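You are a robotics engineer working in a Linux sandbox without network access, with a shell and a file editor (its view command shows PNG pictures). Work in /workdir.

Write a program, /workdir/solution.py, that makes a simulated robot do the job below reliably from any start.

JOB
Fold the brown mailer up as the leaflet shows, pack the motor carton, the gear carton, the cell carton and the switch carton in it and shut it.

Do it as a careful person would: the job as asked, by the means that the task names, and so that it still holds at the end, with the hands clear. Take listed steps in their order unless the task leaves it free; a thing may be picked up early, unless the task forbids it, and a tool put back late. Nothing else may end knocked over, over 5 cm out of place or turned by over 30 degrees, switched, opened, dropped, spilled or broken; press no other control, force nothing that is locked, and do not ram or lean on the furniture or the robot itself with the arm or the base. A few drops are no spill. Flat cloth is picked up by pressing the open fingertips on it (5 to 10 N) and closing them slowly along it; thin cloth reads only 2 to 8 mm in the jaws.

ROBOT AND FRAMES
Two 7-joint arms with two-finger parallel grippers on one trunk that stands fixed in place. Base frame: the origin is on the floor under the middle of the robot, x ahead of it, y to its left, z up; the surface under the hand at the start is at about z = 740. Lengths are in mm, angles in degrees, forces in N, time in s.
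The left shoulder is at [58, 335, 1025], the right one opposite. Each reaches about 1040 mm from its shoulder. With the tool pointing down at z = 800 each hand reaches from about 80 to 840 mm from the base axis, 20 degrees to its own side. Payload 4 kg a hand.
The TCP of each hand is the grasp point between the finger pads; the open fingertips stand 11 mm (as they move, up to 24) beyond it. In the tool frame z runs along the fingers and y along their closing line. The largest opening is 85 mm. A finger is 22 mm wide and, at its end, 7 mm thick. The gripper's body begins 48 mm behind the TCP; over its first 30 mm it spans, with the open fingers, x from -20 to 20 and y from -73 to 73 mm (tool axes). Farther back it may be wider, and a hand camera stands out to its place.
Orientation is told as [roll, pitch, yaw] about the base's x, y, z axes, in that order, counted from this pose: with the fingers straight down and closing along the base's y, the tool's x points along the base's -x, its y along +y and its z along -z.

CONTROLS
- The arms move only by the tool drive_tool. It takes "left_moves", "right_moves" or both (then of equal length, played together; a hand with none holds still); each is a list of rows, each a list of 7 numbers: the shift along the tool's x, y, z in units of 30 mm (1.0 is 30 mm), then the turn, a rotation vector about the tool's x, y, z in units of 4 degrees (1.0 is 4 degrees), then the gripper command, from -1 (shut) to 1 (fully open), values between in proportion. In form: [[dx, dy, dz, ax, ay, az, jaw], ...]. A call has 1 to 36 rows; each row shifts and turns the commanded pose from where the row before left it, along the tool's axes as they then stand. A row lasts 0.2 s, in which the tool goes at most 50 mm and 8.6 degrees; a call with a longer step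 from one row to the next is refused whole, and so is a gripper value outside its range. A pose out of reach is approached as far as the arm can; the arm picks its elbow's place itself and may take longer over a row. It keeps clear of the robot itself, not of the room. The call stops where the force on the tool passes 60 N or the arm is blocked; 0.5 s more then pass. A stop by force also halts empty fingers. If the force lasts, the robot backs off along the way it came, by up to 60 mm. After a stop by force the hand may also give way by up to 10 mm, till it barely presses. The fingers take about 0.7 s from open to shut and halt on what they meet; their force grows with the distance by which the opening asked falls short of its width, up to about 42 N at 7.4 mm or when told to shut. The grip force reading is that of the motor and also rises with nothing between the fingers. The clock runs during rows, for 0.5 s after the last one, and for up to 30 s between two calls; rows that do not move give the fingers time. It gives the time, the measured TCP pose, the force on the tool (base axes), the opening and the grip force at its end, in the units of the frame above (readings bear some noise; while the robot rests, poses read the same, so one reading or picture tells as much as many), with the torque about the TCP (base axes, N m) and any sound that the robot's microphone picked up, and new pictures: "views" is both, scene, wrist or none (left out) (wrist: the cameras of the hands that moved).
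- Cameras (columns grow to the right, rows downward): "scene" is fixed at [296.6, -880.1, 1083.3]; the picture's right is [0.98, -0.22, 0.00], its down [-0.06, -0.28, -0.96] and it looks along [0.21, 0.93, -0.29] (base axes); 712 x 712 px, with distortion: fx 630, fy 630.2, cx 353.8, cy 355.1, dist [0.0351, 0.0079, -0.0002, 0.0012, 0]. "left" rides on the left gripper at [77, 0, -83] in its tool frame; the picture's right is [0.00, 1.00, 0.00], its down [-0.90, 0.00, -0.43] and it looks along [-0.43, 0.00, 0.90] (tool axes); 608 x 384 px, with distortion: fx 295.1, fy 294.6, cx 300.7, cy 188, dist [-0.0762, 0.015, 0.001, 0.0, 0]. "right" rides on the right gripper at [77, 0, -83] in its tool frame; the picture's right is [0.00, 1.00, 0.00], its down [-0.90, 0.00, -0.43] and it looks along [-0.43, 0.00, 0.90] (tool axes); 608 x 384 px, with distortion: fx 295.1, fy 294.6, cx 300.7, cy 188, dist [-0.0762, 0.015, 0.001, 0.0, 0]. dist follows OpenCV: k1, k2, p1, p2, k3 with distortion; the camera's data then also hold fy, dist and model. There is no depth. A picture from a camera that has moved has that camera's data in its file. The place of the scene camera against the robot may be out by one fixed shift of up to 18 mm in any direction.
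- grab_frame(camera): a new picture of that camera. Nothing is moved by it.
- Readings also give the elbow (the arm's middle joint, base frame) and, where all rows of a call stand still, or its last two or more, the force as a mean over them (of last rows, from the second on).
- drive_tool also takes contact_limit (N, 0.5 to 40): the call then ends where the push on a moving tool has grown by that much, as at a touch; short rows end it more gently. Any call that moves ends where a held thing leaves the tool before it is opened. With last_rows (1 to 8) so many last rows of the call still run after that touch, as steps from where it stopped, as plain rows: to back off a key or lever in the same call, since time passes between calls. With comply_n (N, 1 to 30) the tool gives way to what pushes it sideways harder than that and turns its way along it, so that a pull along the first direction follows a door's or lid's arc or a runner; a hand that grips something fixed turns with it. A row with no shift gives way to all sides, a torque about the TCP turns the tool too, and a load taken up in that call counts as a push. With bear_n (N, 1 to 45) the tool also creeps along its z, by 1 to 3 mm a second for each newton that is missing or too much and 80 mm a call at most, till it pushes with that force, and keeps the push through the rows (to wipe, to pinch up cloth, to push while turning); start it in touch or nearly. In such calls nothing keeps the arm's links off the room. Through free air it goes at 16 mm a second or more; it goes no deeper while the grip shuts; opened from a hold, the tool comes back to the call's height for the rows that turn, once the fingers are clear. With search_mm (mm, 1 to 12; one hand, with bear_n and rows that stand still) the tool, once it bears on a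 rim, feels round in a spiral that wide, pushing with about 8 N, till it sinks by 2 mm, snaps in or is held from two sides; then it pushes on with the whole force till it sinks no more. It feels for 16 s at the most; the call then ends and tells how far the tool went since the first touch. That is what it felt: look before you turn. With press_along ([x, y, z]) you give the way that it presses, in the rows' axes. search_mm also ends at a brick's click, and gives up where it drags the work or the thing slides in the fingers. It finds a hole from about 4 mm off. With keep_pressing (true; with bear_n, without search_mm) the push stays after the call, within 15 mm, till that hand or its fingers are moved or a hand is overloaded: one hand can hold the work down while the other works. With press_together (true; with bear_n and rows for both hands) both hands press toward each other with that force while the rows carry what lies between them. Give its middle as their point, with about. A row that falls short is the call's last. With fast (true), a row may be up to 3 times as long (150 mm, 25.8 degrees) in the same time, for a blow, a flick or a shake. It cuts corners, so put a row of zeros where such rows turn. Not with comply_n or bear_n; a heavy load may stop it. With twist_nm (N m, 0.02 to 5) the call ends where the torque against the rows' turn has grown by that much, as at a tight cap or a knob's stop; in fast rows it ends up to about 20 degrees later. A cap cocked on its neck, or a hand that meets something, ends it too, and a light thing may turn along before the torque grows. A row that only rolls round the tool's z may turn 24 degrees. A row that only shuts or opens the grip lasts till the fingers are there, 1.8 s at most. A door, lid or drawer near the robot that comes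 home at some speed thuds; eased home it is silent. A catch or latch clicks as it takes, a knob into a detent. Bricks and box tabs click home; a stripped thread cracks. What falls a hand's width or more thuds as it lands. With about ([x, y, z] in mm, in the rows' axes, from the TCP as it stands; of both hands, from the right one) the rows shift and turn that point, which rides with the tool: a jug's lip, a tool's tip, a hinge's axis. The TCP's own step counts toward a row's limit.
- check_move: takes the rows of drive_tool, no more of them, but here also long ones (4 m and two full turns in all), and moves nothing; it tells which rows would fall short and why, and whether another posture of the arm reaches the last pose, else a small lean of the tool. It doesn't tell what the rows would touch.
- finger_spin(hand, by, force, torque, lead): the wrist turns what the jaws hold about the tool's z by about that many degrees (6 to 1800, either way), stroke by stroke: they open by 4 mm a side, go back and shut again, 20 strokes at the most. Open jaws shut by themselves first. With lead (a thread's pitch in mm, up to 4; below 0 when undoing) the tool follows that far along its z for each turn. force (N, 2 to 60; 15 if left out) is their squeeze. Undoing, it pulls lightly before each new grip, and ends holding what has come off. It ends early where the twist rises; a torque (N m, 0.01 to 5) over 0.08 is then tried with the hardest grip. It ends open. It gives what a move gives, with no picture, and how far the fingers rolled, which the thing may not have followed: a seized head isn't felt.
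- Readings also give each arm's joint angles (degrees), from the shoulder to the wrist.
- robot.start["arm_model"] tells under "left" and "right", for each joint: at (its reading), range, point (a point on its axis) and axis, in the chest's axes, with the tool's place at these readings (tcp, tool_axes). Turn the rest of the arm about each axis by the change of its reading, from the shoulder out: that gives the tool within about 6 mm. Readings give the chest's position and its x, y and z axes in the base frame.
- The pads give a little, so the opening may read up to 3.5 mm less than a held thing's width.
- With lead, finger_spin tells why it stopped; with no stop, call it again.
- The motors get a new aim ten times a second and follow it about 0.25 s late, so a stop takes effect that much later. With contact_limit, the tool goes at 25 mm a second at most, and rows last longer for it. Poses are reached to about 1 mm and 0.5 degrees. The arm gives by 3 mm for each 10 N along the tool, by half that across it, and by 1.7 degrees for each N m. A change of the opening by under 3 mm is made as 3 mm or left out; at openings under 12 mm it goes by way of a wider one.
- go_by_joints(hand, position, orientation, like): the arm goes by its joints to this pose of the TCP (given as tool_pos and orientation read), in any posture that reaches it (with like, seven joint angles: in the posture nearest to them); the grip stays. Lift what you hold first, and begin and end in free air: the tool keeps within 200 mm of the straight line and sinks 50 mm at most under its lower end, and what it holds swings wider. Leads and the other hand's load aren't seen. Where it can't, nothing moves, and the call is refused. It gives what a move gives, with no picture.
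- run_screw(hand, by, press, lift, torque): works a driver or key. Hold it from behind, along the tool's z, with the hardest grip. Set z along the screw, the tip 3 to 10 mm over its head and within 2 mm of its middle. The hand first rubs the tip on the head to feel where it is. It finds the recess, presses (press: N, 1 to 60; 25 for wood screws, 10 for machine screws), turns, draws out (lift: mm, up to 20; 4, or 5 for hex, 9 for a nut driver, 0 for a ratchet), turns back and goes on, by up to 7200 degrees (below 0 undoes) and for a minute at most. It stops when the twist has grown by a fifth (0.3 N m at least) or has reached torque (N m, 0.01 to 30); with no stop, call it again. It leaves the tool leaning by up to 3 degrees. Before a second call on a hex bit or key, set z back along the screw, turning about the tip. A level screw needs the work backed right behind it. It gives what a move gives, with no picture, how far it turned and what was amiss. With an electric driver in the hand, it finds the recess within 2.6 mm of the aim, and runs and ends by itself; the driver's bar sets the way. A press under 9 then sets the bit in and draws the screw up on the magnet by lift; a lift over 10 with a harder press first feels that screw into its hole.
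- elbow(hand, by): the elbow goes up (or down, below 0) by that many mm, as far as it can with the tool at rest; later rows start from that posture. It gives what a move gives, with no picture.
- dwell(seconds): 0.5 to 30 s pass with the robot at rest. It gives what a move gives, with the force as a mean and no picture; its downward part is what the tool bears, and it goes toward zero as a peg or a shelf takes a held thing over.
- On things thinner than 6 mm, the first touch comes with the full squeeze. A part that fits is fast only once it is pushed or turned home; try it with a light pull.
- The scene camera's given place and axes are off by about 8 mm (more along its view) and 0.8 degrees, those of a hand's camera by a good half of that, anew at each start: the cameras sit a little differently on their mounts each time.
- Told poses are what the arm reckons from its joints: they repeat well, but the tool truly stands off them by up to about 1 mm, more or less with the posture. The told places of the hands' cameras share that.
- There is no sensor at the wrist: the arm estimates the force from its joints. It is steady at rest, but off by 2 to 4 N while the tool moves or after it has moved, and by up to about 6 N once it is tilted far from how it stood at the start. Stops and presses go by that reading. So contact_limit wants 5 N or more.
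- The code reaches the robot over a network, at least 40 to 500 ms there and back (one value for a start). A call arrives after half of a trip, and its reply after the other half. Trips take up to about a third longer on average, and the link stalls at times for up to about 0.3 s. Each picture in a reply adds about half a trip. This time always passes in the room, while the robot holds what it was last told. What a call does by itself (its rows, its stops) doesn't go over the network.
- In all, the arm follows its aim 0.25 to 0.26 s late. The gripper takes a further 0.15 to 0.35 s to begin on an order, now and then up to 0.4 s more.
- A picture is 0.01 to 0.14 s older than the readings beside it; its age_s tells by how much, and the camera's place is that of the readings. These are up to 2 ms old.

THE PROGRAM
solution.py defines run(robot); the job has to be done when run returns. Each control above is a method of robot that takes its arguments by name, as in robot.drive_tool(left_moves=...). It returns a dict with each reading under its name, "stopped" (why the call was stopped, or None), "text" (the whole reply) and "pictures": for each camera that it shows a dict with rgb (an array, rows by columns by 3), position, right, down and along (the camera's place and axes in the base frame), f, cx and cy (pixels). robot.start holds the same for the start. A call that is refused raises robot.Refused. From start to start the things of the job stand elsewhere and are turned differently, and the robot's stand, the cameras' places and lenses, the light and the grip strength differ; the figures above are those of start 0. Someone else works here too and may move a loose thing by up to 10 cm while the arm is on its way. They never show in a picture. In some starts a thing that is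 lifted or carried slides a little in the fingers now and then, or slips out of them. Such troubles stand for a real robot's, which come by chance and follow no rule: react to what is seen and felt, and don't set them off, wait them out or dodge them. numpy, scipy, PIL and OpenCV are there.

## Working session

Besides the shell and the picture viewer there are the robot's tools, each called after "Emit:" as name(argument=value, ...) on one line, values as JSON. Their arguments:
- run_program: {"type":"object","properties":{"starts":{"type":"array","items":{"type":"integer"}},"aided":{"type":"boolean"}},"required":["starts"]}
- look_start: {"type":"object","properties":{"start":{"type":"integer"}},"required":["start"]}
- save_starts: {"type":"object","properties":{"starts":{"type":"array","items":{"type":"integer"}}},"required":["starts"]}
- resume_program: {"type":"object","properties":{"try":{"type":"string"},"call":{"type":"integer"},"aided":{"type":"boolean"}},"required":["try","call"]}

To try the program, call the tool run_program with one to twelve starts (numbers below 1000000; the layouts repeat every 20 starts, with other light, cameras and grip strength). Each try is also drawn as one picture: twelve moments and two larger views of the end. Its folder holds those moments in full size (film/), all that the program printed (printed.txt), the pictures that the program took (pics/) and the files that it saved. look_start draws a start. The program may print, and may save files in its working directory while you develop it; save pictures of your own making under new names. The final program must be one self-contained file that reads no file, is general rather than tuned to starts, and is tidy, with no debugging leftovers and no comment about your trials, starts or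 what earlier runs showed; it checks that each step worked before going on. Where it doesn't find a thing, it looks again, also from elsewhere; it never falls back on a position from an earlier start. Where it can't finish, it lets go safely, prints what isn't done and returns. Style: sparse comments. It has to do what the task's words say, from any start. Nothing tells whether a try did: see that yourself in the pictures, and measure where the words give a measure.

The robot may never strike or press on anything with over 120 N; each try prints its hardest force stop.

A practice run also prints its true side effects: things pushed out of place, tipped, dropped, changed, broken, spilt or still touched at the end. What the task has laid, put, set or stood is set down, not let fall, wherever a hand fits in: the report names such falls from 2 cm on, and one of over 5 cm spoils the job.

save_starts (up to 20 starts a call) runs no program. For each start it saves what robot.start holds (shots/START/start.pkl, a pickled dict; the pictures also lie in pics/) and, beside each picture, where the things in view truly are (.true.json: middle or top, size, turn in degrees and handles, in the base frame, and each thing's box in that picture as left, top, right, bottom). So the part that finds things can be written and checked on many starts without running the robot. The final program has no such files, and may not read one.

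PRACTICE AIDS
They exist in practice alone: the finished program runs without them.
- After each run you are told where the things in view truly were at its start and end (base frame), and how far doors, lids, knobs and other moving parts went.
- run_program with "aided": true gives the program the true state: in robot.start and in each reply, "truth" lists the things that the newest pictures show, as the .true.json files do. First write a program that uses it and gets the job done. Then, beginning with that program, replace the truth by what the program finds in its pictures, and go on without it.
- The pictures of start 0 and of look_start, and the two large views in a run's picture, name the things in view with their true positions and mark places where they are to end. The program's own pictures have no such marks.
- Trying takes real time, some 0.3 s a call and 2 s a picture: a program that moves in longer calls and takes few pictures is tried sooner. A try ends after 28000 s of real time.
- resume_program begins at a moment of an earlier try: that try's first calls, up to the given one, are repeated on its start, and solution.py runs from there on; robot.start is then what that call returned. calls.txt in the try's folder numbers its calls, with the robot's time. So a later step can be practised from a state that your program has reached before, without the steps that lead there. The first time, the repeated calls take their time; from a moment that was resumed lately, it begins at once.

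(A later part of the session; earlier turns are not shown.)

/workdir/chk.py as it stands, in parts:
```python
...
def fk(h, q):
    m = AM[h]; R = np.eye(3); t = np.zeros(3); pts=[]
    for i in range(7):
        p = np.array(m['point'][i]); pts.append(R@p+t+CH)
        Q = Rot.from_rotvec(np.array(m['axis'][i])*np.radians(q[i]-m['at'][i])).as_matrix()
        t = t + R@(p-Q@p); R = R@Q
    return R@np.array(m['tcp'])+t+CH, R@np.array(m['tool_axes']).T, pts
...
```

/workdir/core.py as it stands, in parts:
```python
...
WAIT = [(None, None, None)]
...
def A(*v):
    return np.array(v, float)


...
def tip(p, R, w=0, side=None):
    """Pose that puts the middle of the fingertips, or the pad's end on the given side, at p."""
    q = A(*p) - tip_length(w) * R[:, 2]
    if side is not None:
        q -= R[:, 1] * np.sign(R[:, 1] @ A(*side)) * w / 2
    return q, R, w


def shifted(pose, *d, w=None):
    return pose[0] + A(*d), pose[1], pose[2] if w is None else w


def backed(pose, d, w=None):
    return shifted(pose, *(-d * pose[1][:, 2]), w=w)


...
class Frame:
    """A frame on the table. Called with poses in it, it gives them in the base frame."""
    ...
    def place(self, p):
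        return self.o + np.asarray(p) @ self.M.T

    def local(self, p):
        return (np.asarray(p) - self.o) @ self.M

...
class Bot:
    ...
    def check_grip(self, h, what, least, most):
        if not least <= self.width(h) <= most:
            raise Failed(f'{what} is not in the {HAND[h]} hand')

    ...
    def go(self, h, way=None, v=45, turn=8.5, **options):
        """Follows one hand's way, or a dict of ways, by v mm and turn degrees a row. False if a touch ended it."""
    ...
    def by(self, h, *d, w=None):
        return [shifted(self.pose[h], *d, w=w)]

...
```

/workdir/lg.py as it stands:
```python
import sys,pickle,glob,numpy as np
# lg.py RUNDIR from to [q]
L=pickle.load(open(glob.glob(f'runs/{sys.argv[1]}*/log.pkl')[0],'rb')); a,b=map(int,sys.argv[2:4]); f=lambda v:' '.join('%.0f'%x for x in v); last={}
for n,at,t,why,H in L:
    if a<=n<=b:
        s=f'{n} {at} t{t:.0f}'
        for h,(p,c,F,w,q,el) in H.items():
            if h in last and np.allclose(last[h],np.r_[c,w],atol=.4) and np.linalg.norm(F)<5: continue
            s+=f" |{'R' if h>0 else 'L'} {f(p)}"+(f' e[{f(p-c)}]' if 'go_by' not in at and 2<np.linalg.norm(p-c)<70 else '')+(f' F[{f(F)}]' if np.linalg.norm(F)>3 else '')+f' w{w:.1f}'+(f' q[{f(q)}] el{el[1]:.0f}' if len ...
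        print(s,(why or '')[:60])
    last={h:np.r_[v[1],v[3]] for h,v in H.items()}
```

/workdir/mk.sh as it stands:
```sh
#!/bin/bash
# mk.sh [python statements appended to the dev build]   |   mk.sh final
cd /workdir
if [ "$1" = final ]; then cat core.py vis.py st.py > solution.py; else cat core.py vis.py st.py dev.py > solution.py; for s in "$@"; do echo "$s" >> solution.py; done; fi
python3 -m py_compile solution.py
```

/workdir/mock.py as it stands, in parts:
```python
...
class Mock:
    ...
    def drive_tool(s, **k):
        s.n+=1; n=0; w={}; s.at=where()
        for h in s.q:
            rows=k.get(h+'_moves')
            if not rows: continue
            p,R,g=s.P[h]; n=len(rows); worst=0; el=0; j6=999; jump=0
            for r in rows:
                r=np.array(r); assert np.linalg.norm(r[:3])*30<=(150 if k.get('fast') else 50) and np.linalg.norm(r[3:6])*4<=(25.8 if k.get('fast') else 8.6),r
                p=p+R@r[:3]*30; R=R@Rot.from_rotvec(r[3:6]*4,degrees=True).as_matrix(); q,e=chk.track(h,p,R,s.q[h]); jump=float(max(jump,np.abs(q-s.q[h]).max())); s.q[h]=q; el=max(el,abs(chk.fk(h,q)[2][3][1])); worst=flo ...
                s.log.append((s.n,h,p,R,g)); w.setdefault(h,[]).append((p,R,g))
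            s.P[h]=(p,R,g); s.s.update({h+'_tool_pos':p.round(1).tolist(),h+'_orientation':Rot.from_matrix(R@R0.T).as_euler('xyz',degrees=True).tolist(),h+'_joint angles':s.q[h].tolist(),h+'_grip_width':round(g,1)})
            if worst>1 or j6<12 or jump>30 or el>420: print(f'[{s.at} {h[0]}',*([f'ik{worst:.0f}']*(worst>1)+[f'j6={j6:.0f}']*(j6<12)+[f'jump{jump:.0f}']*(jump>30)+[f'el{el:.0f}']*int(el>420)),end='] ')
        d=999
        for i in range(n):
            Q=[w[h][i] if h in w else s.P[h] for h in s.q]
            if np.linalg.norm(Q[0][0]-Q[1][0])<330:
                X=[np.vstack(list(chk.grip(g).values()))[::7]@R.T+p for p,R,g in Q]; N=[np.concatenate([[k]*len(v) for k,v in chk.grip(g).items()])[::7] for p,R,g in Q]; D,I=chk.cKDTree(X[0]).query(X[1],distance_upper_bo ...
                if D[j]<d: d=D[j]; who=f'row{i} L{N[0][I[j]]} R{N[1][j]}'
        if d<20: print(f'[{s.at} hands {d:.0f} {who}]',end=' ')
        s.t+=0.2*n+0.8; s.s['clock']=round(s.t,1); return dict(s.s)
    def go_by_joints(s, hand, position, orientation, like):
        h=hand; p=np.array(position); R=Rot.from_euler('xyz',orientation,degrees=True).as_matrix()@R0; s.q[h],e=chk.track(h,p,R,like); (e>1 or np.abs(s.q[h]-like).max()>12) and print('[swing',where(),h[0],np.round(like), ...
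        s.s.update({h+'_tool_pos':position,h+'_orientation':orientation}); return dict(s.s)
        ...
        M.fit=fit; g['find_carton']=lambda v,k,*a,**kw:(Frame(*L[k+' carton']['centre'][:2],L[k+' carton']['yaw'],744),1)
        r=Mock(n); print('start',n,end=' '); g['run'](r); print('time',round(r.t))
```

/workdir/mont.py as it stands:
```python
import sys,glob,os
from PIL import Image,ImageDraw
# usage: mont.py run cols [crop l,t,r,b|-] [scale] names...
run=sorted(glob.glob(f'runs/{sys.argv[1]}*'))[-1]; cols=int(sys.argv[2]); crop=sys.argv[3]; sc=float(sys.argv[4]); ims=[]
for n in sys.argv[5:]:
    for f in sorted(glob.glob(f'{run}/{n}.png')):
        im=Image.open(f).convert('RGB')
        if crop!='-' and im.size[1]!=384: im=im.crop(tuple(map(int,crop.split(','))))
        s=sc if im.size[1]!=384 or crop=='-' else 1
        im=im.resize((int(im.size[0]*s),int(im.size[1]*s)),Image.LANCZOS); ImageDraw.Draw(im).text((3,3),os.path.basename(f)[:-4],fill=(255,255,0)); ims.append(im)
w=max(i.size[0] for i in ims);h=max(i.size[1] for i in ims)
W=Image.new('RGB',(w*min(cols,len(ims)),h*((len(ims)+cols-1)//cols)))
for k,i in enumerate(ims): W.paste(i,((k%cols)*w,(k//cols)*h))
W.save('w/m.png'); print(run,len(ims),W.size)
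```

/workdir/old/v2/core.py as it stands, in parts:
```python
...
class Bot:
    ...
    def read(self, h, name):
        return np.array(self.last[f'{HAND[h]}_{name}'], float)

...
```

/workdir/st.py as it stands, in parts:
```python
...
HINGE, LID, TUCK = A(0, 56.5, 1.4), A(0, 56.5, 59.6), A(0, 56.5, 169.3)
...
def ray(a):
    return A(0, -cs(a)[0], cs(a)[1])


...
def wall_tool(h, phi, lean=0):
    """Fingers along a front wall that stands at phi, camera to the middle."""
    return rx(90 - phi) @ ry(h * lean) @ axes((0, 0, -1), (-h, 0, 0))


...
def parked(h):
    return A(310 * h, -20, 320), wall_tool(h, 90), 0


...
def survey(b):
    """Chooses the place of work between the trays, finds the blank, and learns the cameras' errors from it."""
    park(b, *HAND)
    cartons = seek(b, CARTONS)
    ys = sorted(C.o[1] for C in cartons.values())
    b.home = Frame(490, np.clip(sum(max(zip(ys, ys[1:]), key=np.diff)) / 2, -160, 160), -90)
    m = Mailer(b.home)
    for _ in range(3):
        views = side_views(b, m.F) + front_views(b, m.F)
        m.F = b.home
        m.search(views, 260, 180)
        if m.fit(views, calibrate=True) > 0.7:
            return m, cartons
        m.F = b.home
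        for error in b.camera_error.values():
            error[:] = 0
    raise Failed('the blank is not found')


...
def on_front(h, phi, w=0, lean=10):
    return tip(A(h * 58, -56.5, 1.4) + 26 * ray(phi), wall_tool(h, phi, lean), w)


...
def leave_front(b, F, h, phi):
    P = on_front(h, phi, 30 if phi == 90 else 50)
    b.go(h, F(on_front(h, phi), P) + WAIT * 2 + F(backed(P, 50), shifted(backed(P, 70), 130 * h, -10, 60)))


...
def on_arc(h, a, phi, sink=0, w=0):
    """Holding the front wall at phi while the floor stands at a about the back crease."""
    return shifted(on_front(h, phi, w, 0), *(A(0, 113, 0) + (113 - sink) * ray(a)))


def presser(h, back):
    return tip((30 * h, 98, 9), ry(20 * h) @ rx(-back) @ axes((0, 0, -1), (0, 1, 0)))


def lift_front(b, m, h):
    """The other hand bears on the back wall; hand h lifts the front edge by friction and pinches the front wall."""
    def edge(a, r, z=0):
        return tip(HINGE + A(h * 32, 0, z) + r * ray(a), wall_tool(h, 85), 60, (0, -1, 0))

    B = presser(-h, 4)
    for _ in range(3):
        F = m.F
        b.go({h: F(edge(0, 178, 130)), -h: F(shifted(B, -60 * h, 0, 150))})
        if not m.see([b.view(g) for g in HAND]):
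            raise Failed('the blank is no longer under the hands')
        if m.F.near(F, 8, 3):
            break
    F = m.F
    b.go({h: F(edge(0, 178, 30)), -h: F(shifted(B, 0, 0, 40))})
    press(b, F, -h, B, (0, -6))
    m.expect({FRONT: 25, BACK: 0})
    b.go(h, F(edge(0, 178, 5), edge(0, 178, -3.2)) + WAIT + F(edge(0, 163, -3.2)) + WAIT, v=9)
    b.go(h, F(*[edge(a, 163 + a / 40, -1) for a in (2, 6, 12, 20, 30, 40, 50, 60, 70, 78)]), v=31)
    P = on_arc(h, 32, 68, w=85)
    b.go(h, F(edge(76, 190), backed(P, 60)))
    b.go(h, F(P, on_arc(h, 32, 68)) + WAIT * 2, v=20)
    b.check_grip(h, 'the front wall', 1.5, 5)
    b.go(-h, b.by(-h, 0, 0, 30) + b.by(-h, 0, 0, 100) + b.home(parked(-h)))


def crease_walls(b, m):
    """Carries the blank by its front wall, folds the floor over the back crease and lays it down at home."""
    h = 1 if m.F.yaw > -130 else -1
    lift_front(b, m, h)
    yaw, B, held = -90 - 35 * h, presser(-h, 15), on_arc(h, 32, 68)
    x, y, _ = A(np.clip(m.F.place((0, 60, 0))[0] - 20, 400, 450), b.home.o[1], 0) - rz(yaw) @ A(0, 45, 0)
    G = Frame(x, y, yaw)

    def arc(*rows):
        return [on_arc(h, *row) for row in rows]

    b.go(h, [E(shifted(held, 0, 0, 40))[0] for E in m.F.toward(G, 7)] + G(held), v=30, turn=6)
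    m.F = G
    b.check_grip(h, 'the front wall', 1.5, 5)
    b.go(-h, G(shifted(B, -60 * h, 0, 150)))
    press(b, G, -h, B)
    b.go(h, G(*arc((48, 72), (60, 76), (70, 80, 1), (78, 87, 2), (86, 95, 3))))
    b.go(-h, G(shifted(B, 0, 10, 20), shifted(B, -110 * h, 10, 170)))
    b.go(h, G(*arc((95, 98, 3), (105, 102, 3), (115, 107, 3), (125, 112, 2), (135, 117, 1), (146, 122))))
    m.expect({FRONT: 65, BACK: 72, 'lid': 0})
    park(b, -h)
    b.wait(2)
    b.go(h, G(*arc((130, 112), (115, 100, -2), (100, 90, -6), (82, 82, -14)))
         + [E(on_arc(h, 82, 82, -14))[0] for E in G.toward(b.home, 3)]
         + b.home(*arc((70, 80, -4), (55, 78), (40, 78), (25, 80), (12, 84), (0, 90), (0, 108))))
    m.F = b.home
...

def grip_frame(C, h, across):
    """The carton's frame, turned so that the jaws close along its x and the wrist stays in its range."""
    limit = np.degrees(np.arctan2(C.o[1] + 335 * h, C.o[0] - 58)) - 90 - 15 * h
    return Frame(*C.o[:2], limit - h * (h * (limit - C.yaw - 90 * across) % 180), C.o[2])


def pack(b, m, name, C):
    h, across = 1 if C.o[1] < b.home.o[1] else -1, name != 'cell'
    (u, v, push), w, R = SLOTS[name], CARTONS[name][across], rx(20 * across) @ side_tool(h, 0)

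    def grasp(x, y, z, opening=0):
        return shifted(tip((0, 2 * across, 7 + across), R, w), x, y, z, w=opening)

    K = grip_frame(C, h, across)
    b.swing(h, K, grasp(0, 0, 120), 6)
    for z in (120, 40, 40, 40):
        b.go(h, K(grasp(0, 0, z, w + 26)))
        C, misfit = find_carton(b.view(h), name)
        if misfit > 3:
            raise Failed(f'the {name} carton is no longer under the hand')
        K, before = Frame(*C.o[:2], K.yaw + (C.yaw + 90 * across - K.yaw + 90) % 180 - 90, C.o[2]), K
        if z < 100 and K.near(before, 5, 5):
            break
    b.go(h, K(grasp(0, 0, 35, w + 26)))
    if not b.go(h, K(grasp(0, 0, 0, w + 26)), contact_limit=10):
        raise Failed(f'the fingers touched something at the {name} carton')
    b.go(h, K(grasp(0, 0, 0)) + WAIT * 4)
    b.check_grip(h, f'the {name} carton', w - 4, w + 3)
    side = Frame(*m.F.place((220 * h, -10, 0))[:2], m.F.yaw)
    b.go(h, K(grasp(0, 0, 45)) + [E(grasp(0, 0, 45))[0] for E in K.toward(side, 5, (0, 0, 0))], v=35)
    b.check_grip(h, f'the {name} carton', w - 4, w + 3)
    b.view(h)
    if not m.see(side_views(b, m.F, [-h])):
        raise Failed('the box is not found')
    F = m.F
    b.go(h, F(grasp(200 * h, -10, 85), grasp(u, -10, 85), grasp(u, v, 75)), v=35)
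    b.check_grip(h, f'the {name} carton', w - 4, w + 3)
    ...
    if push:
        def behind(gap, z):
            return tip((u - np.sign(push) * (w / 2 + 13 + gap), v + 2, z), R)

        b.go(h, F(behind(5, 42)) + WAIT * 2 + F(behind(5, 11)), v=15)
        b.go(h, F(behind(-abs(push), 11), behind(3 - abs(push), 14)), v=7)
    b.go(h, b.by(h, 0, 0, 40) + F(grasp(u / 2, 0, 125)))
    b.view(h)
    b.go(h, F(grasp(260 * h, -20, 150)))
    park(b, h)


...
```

```bash
cd /workdir && python3 - <<'EOF'
s=open('st.py').read()
s=s.replace("""    b.home = Frame(490, np.clip(sum(max(zip(ys, ys[1:]), key=np.diff)) / 2, -160, 160), -90)
""","""    middle = sum(max(zip(ys, ys[1:]), key=np.diff)) / 2
    b.home = Frame(490, np.clip(np.clip(middle, -45, 75), middle - 45, middle + 45), -90)
""")
s=s.replace("""    P = on_arc(h, 32, 68, w=85)
    b.go(h, F(edge(76, 190), backed(P, 60)))
    b.go(h, F(P, on_arc(h, 32, 68)) + WAIT * 2, v=20)
    b.check_grip(h, 'the front wall', 1.5, 5)
    b.go(-h, b.by(-h, 0, 0, 30) + b.by(-h, 0, 0, 100) + b.home(parked(-h)))
""","""    b.go(h, F(edge(76, 195), edge(55, 215), shifted(under(22, 196, 85), 0, 0, 50), under(22, 196, 85)))
    b.go(h, F(under(30, 170, 85), under(40, 169, 70), under(50, 169, 48), under(58, 169, 30), under(64, 169, 16),
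              on_arc(h, 62, 77)) + WAIT * 3, v=10)
    b.check_grip(h, 'the front wall', 1.5, 5)
    b.go(h, F(on_arc(h, 48, 72), on_arc(h, 32, 68)), v=25)
    b.go(-h, b.by(-h, 0, 0, 30) + b.by(-h, 0, 0, 100) + b.home(shifted(parked(-h), 0, 0, -60)))
""")
s=s.replace("""        return tip(HINGE + A(h * 32, 0, z) + r * ray(a), wall_tool(h, 85), 60, (0, -1, 0))
""","""        return tip(HINGE + A(h * 32, 0, z) + r * ray(a), wall_tool(h, 85), 60, (0, -1, 0))

    def under(a, r, w):
        return tip(HINGE + A(h * 58, 0, 0) + r * ray(a) - 29 * ray(80), wall_tool(h, 80), w, (0, -1, 0))
""")
s=s.replace('''"""The other hand bears on the back wall; hand h lifts the front edge by friction and pinches the front wall."""''','''"""The other hand bears on the back wall. Hand h lifts the front edge by friction till the floor stays up,
    then gets a finger under it and pinches the front wall."""''')
s=s.replace("b.go(-h, G(shifted(B, -60 * h, 0, 150)))","b.go(-h, G(shifted(presser(-h, 0), -60 * h, 0, 120)))")
s=s.replace("b.go(-h, G(shifted(B, 0, 10, 20), shifted(B, -110 * h, 10, 170)))","b.go(-h, G(shifted(B, 0, 10, 20), shifted(presser(-h, 0), -110 * h, 10, 160)))")
open('st.py','w').write(s)
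s=open('mock.py').read()
s=s.replace("if worst>1 or j6<12 or jump>30 or el>420: print(f'[{s.at} {h[0]}',*([f'ik{worst:.0f}']*(worst>1)+[f'j6={j6:.0f}']*(j6<12)+[f'jump{jump:.0f}']*(jump>30)+[f'el{el:.0f}']*int(el>420)),end='] ')",
"bad=bool(h=='left' and el>s.wall-65)\n            if worst>1 or jump>30 or bad or j4<22: print(f'[{s.at} {h[0]}',*([f'ik{worst:.0f}',s.q[h].round().astype(int)]*(worst>1)+[f'j4={j4:.0f}']*(j4<22)+[f'jump{jump:.0f}']*(jump>30)+[f'wall{s.wall-el:.0f}']*bad),end='] ')")
s=s.replace("j6=999;","j6=j4=999;").replace("j6=float(min(j6,q[5]));","j6=float(min(j6,q[5])); j4=float(min(j4,q[3]));")
s=s.replace("el=max(el,abs(chk.fk(h,q)[2][3][1]))","el=max(el,max(x[1] for x in chk.fk(h,q)[2][2:]))")
s=s.replace("r=Mock(n); print","r=Mock(n); r.wall=max(500,L['brown mailer']['centre'][1]+545); print")
s=s.replace("if d<20:","if d<12 and 'square' not in s.at:").replace("(e>1 or np.abs(s.q[h]-like).max()>12) and","(e>1 or np.abs(s.q[h]-like).max()>12 or h=='left' and max(x[1] for x in chk.fk(h,s.q[h])[2][2:])>s.wall-65) and")
open('mock.py','w').write(s)
EOF
(python3 mock.py 14 8 7 9 10 3 > w/mo1.txt 2>&1 & python3 mock.py 15 4 19 13 18 12 > w/mo2.txt 2>&1; wait); cat w/mo1.txt w/mo2.txt | sed 's/  */ /g'
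```

```text
start 14 [leave_front:574 l wall43] [leave_front:574 l wall50] time 573
start 8 [leave_front:574 l wall32] [square:716 l wall61] [roll:736 l wall64] [leave_front:574 l wall38] time 579
start 7 [pack:791 l jump42] time 579
start 9 [roll:741 r ik3 [ 74 96 112 76 -85 109 -175]] [swing lock_second:761 r [ -5. 60. -92. 123. 95. 83. -120.] 0] [pack:799 r jump32] [swing tuck_in:908 r [ -5. 52. -87. 91. 57. 70. -174.] 0] time 578
start 10 [leave_front:574 l wall31] [square:716 l wall61] [roll:736 l wall64] [swing pack:789 l [ 6. 77. -68. 10. 60. 117. -18.] 7] [pack:791 l ik7 [ 9 75 -4 6 0 117 -11] j4=6] [pack:791 l ik2 [ 10 80 6 9 -9 111 -10] j4=3] [pack:798 l j4=11] [pack:799 l j4=15] [pack:801 l j4=15] [pack:804 l j4=9] [pack:791 l j4=16] [leave_front:574 l wall37] time 579
start 3 time 579
start 15 [roll:741 r ik3 [ 74 96 112 76 -85 109 -175]] [swing lock_second:761 r [ -5. 59. -91. 123. 95. 83. -120.] 0] [swing tuck_in:908 r [ -5. 52. -87. 91. 56. 69. -174.] 0] time 573
start 4 [swing tuck_in:908 r [ -5. 52. -88. 91. 57. 71. -175.] 0] time 576
start 19 [lift_front:615 r ik3 [ 60 15 21 145 82 2 -10] jump39] [leave_front:574 l wall32] [square:716 l wall61] [roll:736 l wall64] [leave_front:574 l wall38] time 577
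start 13 [swing tuck_in:908 r [ -5. 52. -88. 89. 57. 80. -173.] 0] time 579
start 18 [lift_front:600 l j4=20] [leave_front:574 l wall31] [square:716 l wall61] [roll:736 l wall64] [leave_front:574 l wall37] time 573
start 12 [crease_side:690 l wall34] [crease_side:691 l wall36] [crease_side:694 l wall29] [swing roll:735 l [ 6. 44. 46. 102. -62. 92. -115.] 0] [roll:736 l wall20] [swing tuck_in:908 r [ -5. 53. -89. 90. 58. 75. -175.] 0] time 579
```

```bash
cd /workdir && python3 - <<'EOF'
s=open('st.py').read()
s=s.replace("""    b.go(h, F(on_front(h, phi), P) + WAIT * 2 + F(backed(P, 50), shifted(backed(P, 70), 130 * h, -10, 60)))
""","""    clear = tip((140 * h, -75, 150), wall_tool(h, 90), 30)
    b.go(h, F(on_front(h, phi), P) + WAIT * 2 + F(backed(P, 50), backed(P, 70), clear))
""")
i,j=s.index("def grip_frame"),s.index("def pack(")
s=s[:i]+'''def grip_frame(C, F, h, across):
    """Of the carton's two frames in which the jaws close along x, the one that suits the arm and clears the lid."""
    shoulder = A(58, -335 * h, C.o[2])
    radial = np.degrees(np.arctan2(*(C.o - shoulder)[1::-1])) - 90
    least = (h * (radial - C.yaw - 90 * across) + 10) % 180 - 10

    def rated(turn):
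        K = Frame(*C.o[:2], radial - h * turn, C.o[2])
        reach = np.linalg.norm(K.place((0, -106 * across, 0)) - shoulder)
        u, v, _ = F.local(K.place((0, -120, 0)))
        return max(abs(reach - 490) - 150, 0) + max(abs(turn - 112) - 97, 0) / 4 + 300 * (abs(u) < 160 and -85 < v < 105), K

    return min(rated(least), rated(least + 180), key=lambda pair: pair[0])[1]


'''+s[j:]
s=s.replace("K = grip_frame(C, h, across)","K = grip_frame(C, m.F, h, across)")
s=s.replace("side = Frame(*m.F.place((220 * h, -10, 0))[:2], m.F.yaw)","side = Frame(*m.F.place((280 * h, -10, 0))[:2], m.F.yaw - 20 * h)")
s=s.replace("    b.go(h, F(grasp(260 * h, -20, 150)))\n","    b.go(h, side(grasp(0, 0, 150)))\n")
open('st.py','w').write(s)
s=open('mock.py').read()
s=s.replace("r.wall=max(500,L['brown mailer']['centre'][1]+545)","r.wall=max(500,L['brown mailer']['centre'][1]+545,565+(min(L[k+' carton']['centre'][1] for k in('motor','switch'))+max(L[k+' carton']['centre'][1] for k in('gear','cell')))/2)").replace("np.abs(s.q[h]-like).max()>12","np.abs(s.q[h]-like).max()>25")
open('mock.py','w').write(s)
EOF
(python3 mock.py 0 1 2 3 4 5 6 7 8 9 > w/mo1.txt 2>&1 & python3 mock.py 10 11 12 13 14 15 16 17 18 19 > w/mo2.txt 2>&1; wait); cat w/mo1.txt w/mo2.txt | sed 's/  */ /g'
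```

```text
start 0 [lift_front:601 l ik7 [ 20 74 33 2 -52 112 12] j4=2 jump37] [lift_front:607 l j4=9] time 573
start 1 [lift_front:601 l j4=20] time 571
start 2 time 572
start 3 time 579
start 4 time 576
start 5 time 573
start 6 [roll:742 r ik3 [ 74 96 112 76 -85 109 -175]] time 574
start 7 time 581
start 8 [square:717 l wall61] [roll:737 l wall64] time 586
start 9 [roll:742 r ik3 [ 74 96 112 76 -85 109 -175]] time 581
start 10 [square:717 l wall61] [roll:737 l wall64] time 572
start 11 time 571
start 12 time 577
start 13 time 578
start 14 time 571
start 15 [roll:742 r ik3 [ 74 96 112 76 -85 109 -175]] time 572
start 16 time 576
start 17 time 578
start 18 [lift_front:601 l j4=20] time 572
start 19 [lift_front:616 r ik3 [ 60 15 21 145 82 2 -10] jump39] time 576
```

```bash
cd /workdir && sed -i 's/h = 1 if m.F.yaw > -130 else -1/h = 1 if m.F.yaw > -118 else -1/; s/-h: F(shifted(B, -60 \* h, 0, 150))})/-h: F(shifted(B, -45 * h, 0, 120))})/' st.py && python3 mock.py 0 1 && ./mk.sh
```

```text
start 0 time 576
start 1 time 572
```

Emit:
run_program(starts=[34,27,29], aided=true)

```text
start 34: the program ran to its end; ended at 191 s after 67 calls; force stops 0; side effects: none; picture: runs/033_start34/film.png
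truly, at the start (base frame, mm): brown mailer middle [558.0, -33.0, 741.0], turned -95.0 degrees; motor carton middle [634.0, 253.0, 755.0], turned -105.0 degrees; brown mailer inside top [562.0, -33.0, 743.0], turned -95.0 degrees; gear carton middle [632.0, -413.0, 754.0], turned -84.0 degrees; cell carton middle [544.0, -423.0, 753.0], turned -88.0 degrees; switch carton middle [720.0, 237.0, 753.0], turned -101.0 degrees; brown mailer left inner wall middle [573.0, 148.0, 741.0], turned to 0.0 degrees (shut 90.0, open 0.0); brown mailer left wall top middle [571.0, 116.0, 741.0], turned to 0.0 degrees (shut 90.0, open 0.0); brown mailer left front ear middle [483.0, 84.0, 741.0], turned to -0.0 degrees (shut 90.0, open 0.0); brown mailer left outer wall middle [568.0, 84.0, 741.0], turned to -0.0 degrees (shut 90.0, open 0.0); brown mailer right inner wall middle [543.0, -214.0, 741.0], turned to 0.0 degrees (shut 90.0, open 0.0); brown mailer right wall top middle [545.0, -182.0, 741.0], turned to 0.0 degrees (shut 90.0, open 0.0); brown mailer left back ear middle [651.0, 70.0, 741.0], turned to 0.0 degrees (shut 90.0, open 0.0); brown mailer right front ear middle [465.0, -135.0, 741.0], turned to -0.0 degrees (shut 90.0, open 0.0); brown mailer right outer wall middle [548.0, -150.0, 741.0], turned to -0.0 degrees (shut 90.0, open 0.0); white kit tray middle [677.0, 245.0, 745.0], turned -101.0 degrees
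truly, at the end (base frame, mm): brown mailer middle [499.0, -48.0, 741.0], turned -86.0 degrees; motor carton middle [634.0, 253.0, 755.0], turned -105.0 degrees; brown mailer inside top [503.0, -48.0, 743.0], turned -86.0 degrees; gear carton middle [632.0, -413.0, 754.0], turned -84.0 degrees; cell carton middle [544.0, -423.0, 753.0], turned -88.0 degrees; switch carton middle [720.0, 237.0, 753.0], turned -101.0 degrees; brown mailer left lid wing middle [591.0, 56.0, 847.0], turned to 0.5 degrees (shut 90.0, open 0.0); brown mailer right lid wing middle [604.0, -140.0, 847.0], turned to 0.2 degrees (shut 90.0, open 0.0); brown mailer right inner wall middle [511.0, -229.0, 743.0], turned to 1.0 degrees (shut 90.0, open 0.0); white kit tray middle [588.0, -418.0, 745.0], turned -84.0 degrees; brown mailer left inner wall middle [488.0, 133.0, 742.0], turned to 0.1 degrees (shut 90.0, open 0.0); brown mailer right front ear middle [434.0, -162.0, 764.0], turned to 0.1 degrees (shut 90.0, open 0.0); brown mailer right wall top middle [509.0, -198.0, 742.0], turned to 1.2 degrees (shut 90.0, open 0.0); brown mailer left wall top middle [490.0, 102.0, 742.0], turned to 0.1 degrees (shut 90.0, open 0.0); brown mailer left front ear middle [441.0, 39.0, 778.0], turned to 77.0 degrees (shut 90.0, open 0.0); brown mailer left back ear middle [538.0, 48.0, 776.0], turned to 71.3 degrees (shut 90.0, open 0.0)
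truly, parts that move: brown mailer left inner wall turns from 90 (shut) to 0 (open) degrees: 0 at the start, -0.1 to 0.2 on the way, 0.1 at the end; brown mailer left wall top turns from 90 (shut) to 0 (open) degrees: 0 at the start, -0.2 to 0.2 on the way, 0.1 at the end; brown mailer left front ear turns from 90 (shut) to 0 (open) degrees: -0 at the start, -0 to 146 on the way, 77 at the end; brown mailer left outer wall turns from 90 (shut) to 0 (open) degrees: -0 at the start, -0 to 1.4 on the way, 0.4 at the end; brown mailer right inner wall turns from 90 (shut) to 0 (open) degrees: 0 at the start, 0 to 1.1 on the way, 1 at the end; brown mailer right wall top turns from 90 (shut) to 0 (open) degrees: 0 at the start, 0 to 1.2 on the way, 1.2 at the end; brown mailer left back ear turns from 90 (shut) to 0 (open) degrees: 0 at the start, 0 to 132.9 on the way, 71.3 at the end; brown mailer right front ear turns from 90 (shut) to 0 (open) degrees: -0 at the start, -0 to 0.1 on the way, 0.1 at the end
  v003 557 -34 -94.4 ag 0.92 err [-0.5 -0.6] 0.6 tilt 0 
  home -45.0 [ 0.6 -0.8 -9.5 -0.5 -0.2 -0.1] [-7.7 -1.7 -0.1 -0.3  0.8 -0.5]
#1 crease_walls call 16 t 35.3
  v007 557 -34 -94.4 ag 0.56 err [-0.5 -0.6] 0.6 tilt 0 
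   (truth used)
  v009 493 -50 -86.6 ag 0.87 err [ 1.1 -0.7] 0.4 tilt 0 fw=52 bw=66 l=-5/-0
#2 crease_side-1 call 45 t 112.2
  v011 499 -49 -85.9 ag 0.87 err [ 0.5 -1. ] 0.1 tilt 0 fw=53 bw=70 l=-4/-0 lbe=70/71 lfe=77/77 low=-1
Not done: folding the ears and a side
end t 190.6 calls 67 clicks 0

start 27: the program ran to its end; ended at 441 s after 142 calls; force stops 0; side effects: none; picture: runs/033_start27/film.png
truly, at the start (base frame, mm): brown mailer middle [430.0, 14.0, 741.0], turned -162.0 degrees; motor carton middle [403.0, 254.0, 755.0], turned 5.0 degrees; brown mailer inside top [431.0, 10.0, 743.0], turned -162.0 degrees; gear carton middle [391.0, -332.0, 754.0], turned 22.0 degrees; cell carton middle [423.0, -413.0, 753.0], turned 17.0 degrees; switch carton middle [389.0, 341.0, 753.0], turned 9.0 degrees; brown mailer tuck flap middle [509.0, -223.0, 741.0], turned to -0.0 degrees (shut 90.0, open 0.0); brown mailer left front ear middle [508.0, 128.0, 741.0], turned to -0.0 degrees (shut 90.0, open 0.0); white kit tray middle [407.0, -372.0, 745.0], turned 22.0 degrees; brown mailer lid middle [483.0, -147.0, 741.0], turned to -0.0 degrees (shut 90.0, open 0.0); brown mailer left outer wall middle [542.0, 51.0, 741.0], turned to -0.0 degrees (shut 90.0, open 0.0); brown mailer left wall top middle [572.0, 61.0, 741.0], turned to 0.0 degrees (shut 90.0, open 0.0); brown mailer left inner wall middle [602.0, 71.0, 741.0], turned to 0.0 degrees (shut 90.0, open 0.0); brown mailer right lid wing middle [390.0, -179.0, 741.0], turned to 0.0 degrees (shut 90.0, open 0.0); brown mailer front wall middle [403.0, 95.0, 741.0], turned to 0.0 degrees (shut 90.0, open 0.0); brown mailer left lid wing middle [577.0, -117.0, 741.0], turned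 to 0.0 degrees (shut 90.0, open 0.0)
truly, at the end (base frame, mm): brown mailer middle [500.0, -36.0, 741.0], turned -92.0 degrees; motor carton middle [403.0, 254.0, 755.0], turned 5.0 degrees; brown mailer inside top [504.0, -36.0, 743.0], turned -92.0 degrees; gear carton middle [391.0, -332.0, 754.0], turned 22.0 degrees; cell carton middle [423.0, -413.0, 753.0], turned 17.0 degrees; switch carton middle [389.0, 341.0, 753.0], turned 9.0 degrees; brown mailer left lid wing middle [565.0, 59.0, 855.0], turned to 0.3 degrees (shut 90.0, open 0.0); brown mailer right lid wing middle [558.0, -137.0, 855.0], turned to -1.3 degrees (shut 90.0, open 0.0); brown mailer left inner wall middle [506.0, 114.0, 787.0], turned to 13.7 degrees (shut 90.0, open 0.0); white kit tray middle [407.0, -372.0, 745.0], turned 22.0 degrees; white kit tray middle [396.0, 297.0, 745.0], turned 9.0 degrees; brown mailer left wall top middle [506.0, 110.0, 756.0], turned to 60.8 degrees (shut 90.0, open 0.0); brown mailer tuck flap middle [565.0, -39.0, 934.0], turned to 0.2 degrees (shut 90.0, open 0.0); brown mailer right wall top middle [496.0, -121.0, 800.0], turned to 85.1 degrees (shut 90.0, open 0.0); brown mailer left front ear middle [471.0, 56.0, 769.0], turned to 76.5 degrees (shut 90.0, open 0.0); brown mailer left back ear middle [538.0, 56.0, 770.0], turned to 68.5 degrees (shut 90.0, open 0.0)
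truly, parts that move: brown mailer tuck flap turns from 90 (shut) to 0 (open) degrees: -0 at the start, -0 to 0.2 on the way, 0.2 at the end; brown mailer left front ear turns from 90 (shut) to 0 (open) degrees: -0 at the start, -0 to 144.9 on the way, 76.5 at the end; brown mailer lid turns from 90 (shut) to 0 (open) degrees: -0 at the start, -5.2 to 1.1 on the way, -1.2 at the end; brown mailer left outer wall turns from 90 (shut) to 0 (open) degrees: -0 at the start, -1.1 to 52.4 on the way, 10.7 at the end; brown mailer left wall top turns from 90 (shut) to 0 (open) degrees: 0 at the start, 0 to 107.7 on the way, 60.8 at the end; brown mailer left inner wall turns from 90 (shut) to 0 (open) degrees: 0 at the start, 0 to 29 on the way, 13.7 at the end; brown mailer right lid wing turns from 90 (shut) to 0 (open) degrees: 0 at the start, -1.4 to 0.7 on the way, -1.3 at the end; brown mailer front wall turns from 90 (shut) to 0 (open) degrees: 0 at the start, -13.2 to 99.5 on the way, 89.3 at the end
  v003 429 15 -161.9 ag 0.82 err [-1.3  1.4] 0.1 tilt 0 
  home -40.0 [ 5.8  4.4 -1.1  0.7 -0.5 -0.5] [-1.9 -0.1  4.7  0.1 -0.   0.3]
#1 crease_walls call 16 t 32.3
  v007 429 14 -162.0 ag 0.76 err [-0.6  0.1] -0.0 tilt 0 
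  v009 488 -37 -92.8 ag 0.91 err [-0.6 -0.5] -0.8 tilt 0 fw=53 bw=67 l=-4/-0
#2 crease_side-1 call 45 t 107.1
  v011 493 -37 -92.1 ag 0.90 err [-1.2 -0.8] -0.1 tilt 0 fw=53 bw=71 l=-4/-0 lbe=65/68 lfe=76/76 low=34/26
#3 crease_side1 call 67 t 179.1
  v013 498 -36 -92.6 ag 0.90 err [-1.1 -0.4] -0.6 tilt 0 fw=54 bw=69 l=-4/-0 lbe=65 lfe=75/75 low=22 rbe=69/69 rfe=79/77 row=42
#4 lock_first1 call 89 t 251.2
  SOUND 110 roll:742 ['heard: click, click']
  v015 499 -37 -92.3 ag 0.97 err [-1.4 -0.8] -0.3 tilt 0 l=-1/-1 lbe=65/69 lfe=75 low=12 fw=91 bw=87 rbe=85/90 rfe=86 row=89/90 rwt=84/85 riw=94/95
#5 lock_second-1 call 122 t 355.4
  v017 499 -37 -92.5 ag 0.89 err [-0.5 -1.4] -0.5 tilt 0 l=-3/-1 lbe=60/68 lfe=67/76 low=8 lwt=1 liw=80/14
Not done: locking a side
end t 440.7 calls 142 clicks 2

start 29: the program ran to its end; ended at 99 s after 45 calls; force stops 0; side effects: none; picture: runs/033_start29/film.png
truly, at the start (base frame, mm): brown mailer middle [423.0, 130.0, 741.0], turned -59.0 degrees; motor carton middle [327.0, 412.0, 755.0], turned 23.0 degrees; brown mailer inside top [427.0, 132.0, 743.0], turned -59.0 degrees; gear carton middle [441.0, -254.0, 754.0], turned -15.0 degrees; cell carton middle [418.0, -339.0, 753.0], turned -20.0 degrees; switch carton middle [287.0, 490.0, 753.0], turned 27.0 degrees; brown mailer left back ear middle [438.0, 268.0, 741.0], turned to 0.0 degrees (shut 90.0, open 0.0); brown mailer left lid wing middle [518.0, 303.0, 741.0], turned to 0.0 degrees (shut 90.0, open 0.0); brown mailer left outer wall middle [363.0, 231.0, 741.0], turned to -0.0 degrees (shut 90.0, open 0.0); brown mailer left wall top middle [346.0, 259.0, 741.0], turned to 0.0 degrees (shut 90.0, open 0.0); brown mailer right front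 ear middle [408.0, -7.0, 741.0], turned to -0.0 degrees (shut 90.0, open 0.0); brown mailer back wall middle [497.0, 175.0, 741.0], turned to -0.0 degrees (shut 90.0, open 0.0); brown mailer left inner wall middle [329.0, 286.0, 741.0], turned to 0.0 degrees (shut 90.0, open 0.0); brown mailer lid middle [568.0, 218.0, 741.0], turned to -0.0 degrees (shut 90.0, open 0.0); brown mailer front wall middle [351.0, 86.0, 741.0], turned to 0.0 degrees (shut 90.0, open 0.0); brown mailer right outer wall middle [484.0, 30.0, 741.0], turned to -0.0 degrees (shut 90.0, open 0.0)
truly, at the end (base frame, mm): brown mailer middle [491.0, 76.0, 742.0], turned -89.0 degrees; motor carton middle [327.0, 412.0, 755.0], turned 23.0 degrees; brown mailer inside top [495.0, 76.0, 743.0], turned -89.0 degrees; gear carton middle [441.0, -254.0, 754.0], turned -15.0 degrees; cell carton middle [418.0, -339.0, 753.0], turned -20.0 degrees; white kit tray middle [430.0, -297.0, 745.0], turned -16.0 degrees; brown mailer left inner wall middle [488.0, 258.0, 742.0], turned to -0.0 degrees (shut 90.0, open 0.0); brown mailer right inner wall middle [494.0, -106.0, 743.0], turned to -0.0 degrees (shut 90.0, open 0.0); brown mailer left wall top middle [488.0, 226.0, 742.0], turned to -0.0 degrees (shut 90.0, open 0.0); brown mailer right wall top middle [494.0, -74.0, 742.0], turned to 0.1 degrees (shut 90.0, open 0.0); brown mailer left front ear middle [419.0, 185.0, 766.0], turned to 0.0 degrees (shut 90.0, open 0.0); brown mailer right front ear middle [423.0, -35.0, 766.0], turned to 0.1 degrees (shut 90.0, open 0.0); white kit tray middle [307.0, 451.0, 745.0], turned 27.0 degrees; brown mailer left outer wall middle [489.0, 194.0, 742.0], turned to 0.0 degrees (shut 90.0, open 0.0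); brown mailer right outer wall middle [493.0, -41.0, 742.0], turned to 0.6 degrees (shut 90.0, open 0.0); teal club t-shirt middle [620.0, -431.0, 772.0], its own corners (two of the hem, then the upper outer ends) [[615.0, -352.0, 741.0], [623.0, -424.0, 741.0], [521.0, -480.0, 741.0], [696.0, -376.0, 741.0]], the middle of its top edge [597.0, -515.0, 745.0], 20% lying open
truly, parts that move: brown mailer left back ear turns from 90 (shut) to 0 (open) degrees: 0 at the start, 0 to 0.4 on the way, 0 at the end; brown mailer left lid wing turns from 90 (shut) to 0 (open) degrees: 0 at the start, 0 to 0.6 on the way, 0.6 at the end; brown mailer left outer wall turns from 90 (shut) to 0 (open) degrees: -0 at the start, -2.3 to 1.2 on the way, 0 at the end; brown mailer left wall top turns from 90 (shut) to 0 (open) degrees: 0 at the start, 0 to 0 on the way, -0 at the end; brown mailer right front ear turns from 90 (shut) to 0 (open) degrees: -0 at the start, -0 to 0.1 on the way, 0.1 at the end; brown mailer back wall turns from 90 (shut) to 0 (open) degrees: -0 at the start, -0.1 to 139 on the way, 11.4 at the end; brown mailer left inner wall turns from 90 (shut) to 0 (open) degrees: 0 at the start, 0 to 0 on the way, -0 at the end; brown mailer lid turns from 90 (shut) to 0 (open) degrees: -0 at the start, -0 to 7.4 on the way, 7.4 at the end
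  v003 424 130 -58.4 ag 0.88 err [ 0.7 -0.3] 0.6 tilt 0 
  home 75.0 [-1.5 -0.2 -1.5 -0.3 -0.6 -0.4] [-2.2  3.   1.2  0.3 -0.  -0.3]
#1 crease_walls call 16 t 30.1
  v007 424 128 -58.3 ag 0.69 err [ 1.  -1.8] 0.7 tilt 0 
  v009 490 76 -88.6 ag 0.76 err [-0.6  0.4] 0.4 tilt 0 fw=62 bw=12 l=-3
Not done: raising the front and back walls
end t 98.6 calls 45 clicks 0
```

```bash
cd /workdir && python3 lg.py 033_start34 46 62 q; echo; python3 lg.py 033_start27 55 61 q;  python3 lg.py 033_start27 77 83 q; python3 mont.py 033_start29 2 - 1 v009 v010; ls runs/033_start34/film runs/033_start27/film
```

```text
46 hold_front:566 t116 
47 hold_front:567 t118 |R 417 -125 837 w60.7 q[8 27 -25 126 33 14 35] el-311 
48 hold_front:568 t120 |R 429 -115 793 e[1 1 3] F[0 2 5] w3.3 q[18 33 -12 127 37 5 30] el-263 
49 crease_side:687 t122 |R 443 -116 795 e[0 -1 4] F[-3 -2 7] w2.6 q[1 42 -32 107 18 35 53] el-333 
50 fold_ears:666 t134 |R 443 -115 795 e[0 -0 4] F[-2 -1 6] w2.6 q[1 42 -32 107 18 35 53] el-332 
51 fold_ears:667 t136 |R 443 -115 795 e[0 -0 4] F[-2 -1 6] w2.6 q[1 42 -32 107 18 35 53] el-332 |L 567 94 781 w0.0 q[10 52 11 104 -84 52 -124] el280 
52 fold_ears:668 t140 |R 443 -115 795 e[0 0 3] F[-2 -2 7] w2.6 q[1 42 -32 107 18 35 53] el-332 |L 509 28 782 w0.0 q[22 47 6 123 -126 42 -105] el219 
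53 fold_ears:669 t143 |R 443 -114 795 e[0 0 3] F[-2 -2 7] w2.6 q[1 42 -32 107 18 35 53] el-332 |L 404 82 782 w0.0 q[9 47 6 129 -94 49 -98] el287 
54 fold_ears:671 t146 |R 444 -115 795 e[1 -0 3] F[-2 -2 6] w2.6 q[1 42 -32 107 18 35 53] el-333 |L 464 28 782 F[3 1 -1] w0.0 q[15 48 5 116 -90 47 -112] el251 
55 fold_ears:672 t148 |R 443 -115 795 e[0 0 3] F[-2 -1 8] w2.6 q[1 42 -32 107 18 35 53] el-332 |L 476 160 888 w0.0 q[3 35 14 114 -65 62 -126] el323 
56 crease_side:691 t150 |R 433 -132 796 w2.6 q[-20 44 -42 127 28 4 56] el-434 |L 479 196 888 w0.0 q[-1 36 16 112 -62 65 -125] el340 
57 crease_side:692 t153 |L 481 163 780 w0.0 q[-0 50 10 114 -75 56 -110] el336 
58 crease_side:693 t155 |R 433 -116 794 e[2 -0 4] F[1 -2 8] w3.3 q[10 35 -21 122 27 12 43] el-294 |L 482 144 792 w0.0 q[-2 51 8 114 -77 59 -108] el349 
59 crease_side:694 t162 |R 433 -116 794 e[2 -0 4] F[1 -2 7] w3.3 q[10 35 -20 122 27 12 43] el-293 |L 488 52 825 w0.0 q[2 51 1 113 -86 60 -108] el322 
60 crease_side:695 t165 |R 433 -116 794 e[2 -0 4] F[1 -2 6] w3.3 q[10 35 -20 122 27 12 43] el-292 |L 478 201 898 w0.0 q[-2 34 16 111 -60 66 -126] el342 
61 leave_front:575 t169 |R 428 -195 913 w30.4 q[2 22 -24 108 11 52 62] el-331 
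62 crease_side:697 t172 

55 fold_ears:672 t142 |R 433 -96 795 e[1 0 4] F[2 -1 7] w2.9 q[-6 48 -48 108 40 39 24] el-370 |L 494 174 887 w0.0 q[2 38 15 106 -59 68 -127] el327 
56 crease_side:691 t144 |R 420 -110 799 e[1 1 3] F[2 2 5] w3.2 q[-2 37 -24 131 64 -9 8] el-346 |L 500 210 887 w0.0 q[-2 40 16 103 -57 72 -126] el344 
57 crease_side:692 t145 |R 420 -112 798 e[1 -1 2] F[1 -2 5] w3.2 q[-2 37 -24 131 64 -9 8] el-347 |L 499 177 779 F[2 4 1] w0.0 q[0 52 13 106 -67 62 -114] el336 
58 crease_side:693 t147 |R 421 -100 793 e[1 -4 4] F[0 -8 7] w3.2 q[8 37 -30 123 57 17 2] el-300 |L 499 160 794 e[1 2 3] F[0 6 4] w0.0 q[-2 53 10 105 -68 66 -112] el349 
59 crease_side:694 t154 |R 422 -96 793 e[1 -0 4] F[3 -5 5] w3.2 q[9 37 -30 122 58 17 2] el-297 |L 494 65 826 w0.0 q[2 53 4 106 -77 65 -112] el323 
60 crease_side:695 t156 |R 422 -94 793 e[1 1 4] F[-0 -2 6] w3.2 q[9 37 -30 122 57 18 2] el-298 |L 501 216 898 w0.0 q[-2 39 16 102 -56 73 -127] el347 
61 leave_front:575 t159 |R 407 -173 914 w29.9 q[-16 30 -57 109 30 57 33] el-394 
77 fold_ears:672 t214 |R 480 -247 886 w0.0 q[4 40 32 109 -62 78 -118] el-319 |L 443 27 795 e[2 0 4] F[-1 2 6] w2.9 q[-4 61 -65 100 57 54 12] el362 
78 crease_side:691 t216 |R 484 -283 888 w0.0 q[-1 41 33 106 -60 81 -117] el-340 |L 432 42 799 e[2 -2 3] F[0 -1 4] w3.2 q[-11 50 -53 123 96 17 -22] el400 
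79 crease_side:692 t218 |R 485 -250 780 w0.0 q[0 54 28 109 -71 72 -106] el-334 
80 crease_side:693 t220 |R 486 -232 792 F[2 -1 -2] w0.0 q[-2 55 25 108 -72 76 -105] el-347 |L 431 28 794 e[1 -0 5] F[-0 6 6] w2.9 q[3 49 -53 114 73 37 -9] el320 
81 crease_side:694 t226 |R 489 -139 826 F[2 -3 0] w0.0 q[3 53 19 111 -79 76 -106] el-320 |L 431 28 794 e[1 1 4] F[-1 6 7] w2.9 q[3 49 -53 114 72 38 -9] el319 
82 crease_side:695 t228 |R 484 -289 898 w0.0 q[-1 40 34 105 -58 82 -118] el-342 |L 431 28 794 e[1 0 4] F[0 4 6] w2.9 q[4 49 -53 113 72 38 -8] el319 
83 leave_front:575 t231 |L 422 106 914 w29.9 q[-10 43 -70 101 44 68 19] el389 
runs/033_start29 2 (1216, 384)
runs/033_start27/film:
00_0s.png
01_20s.png
02_48s.png
03_68s.png
04_91s.png
05_112s.png
06_154s.png
07_184s.png
08_243s.png
09_296s.png
10_388s.png
11_441s.png

runs/033_start34/film:
00_0s.png
01_15s.png
02_35s.png
03_46s.png
04_59s.png
05_71s.png
06_95s.png
07_106s.png
08_120s.png
09_143s.png
10_172s.png
11_191s.png
```

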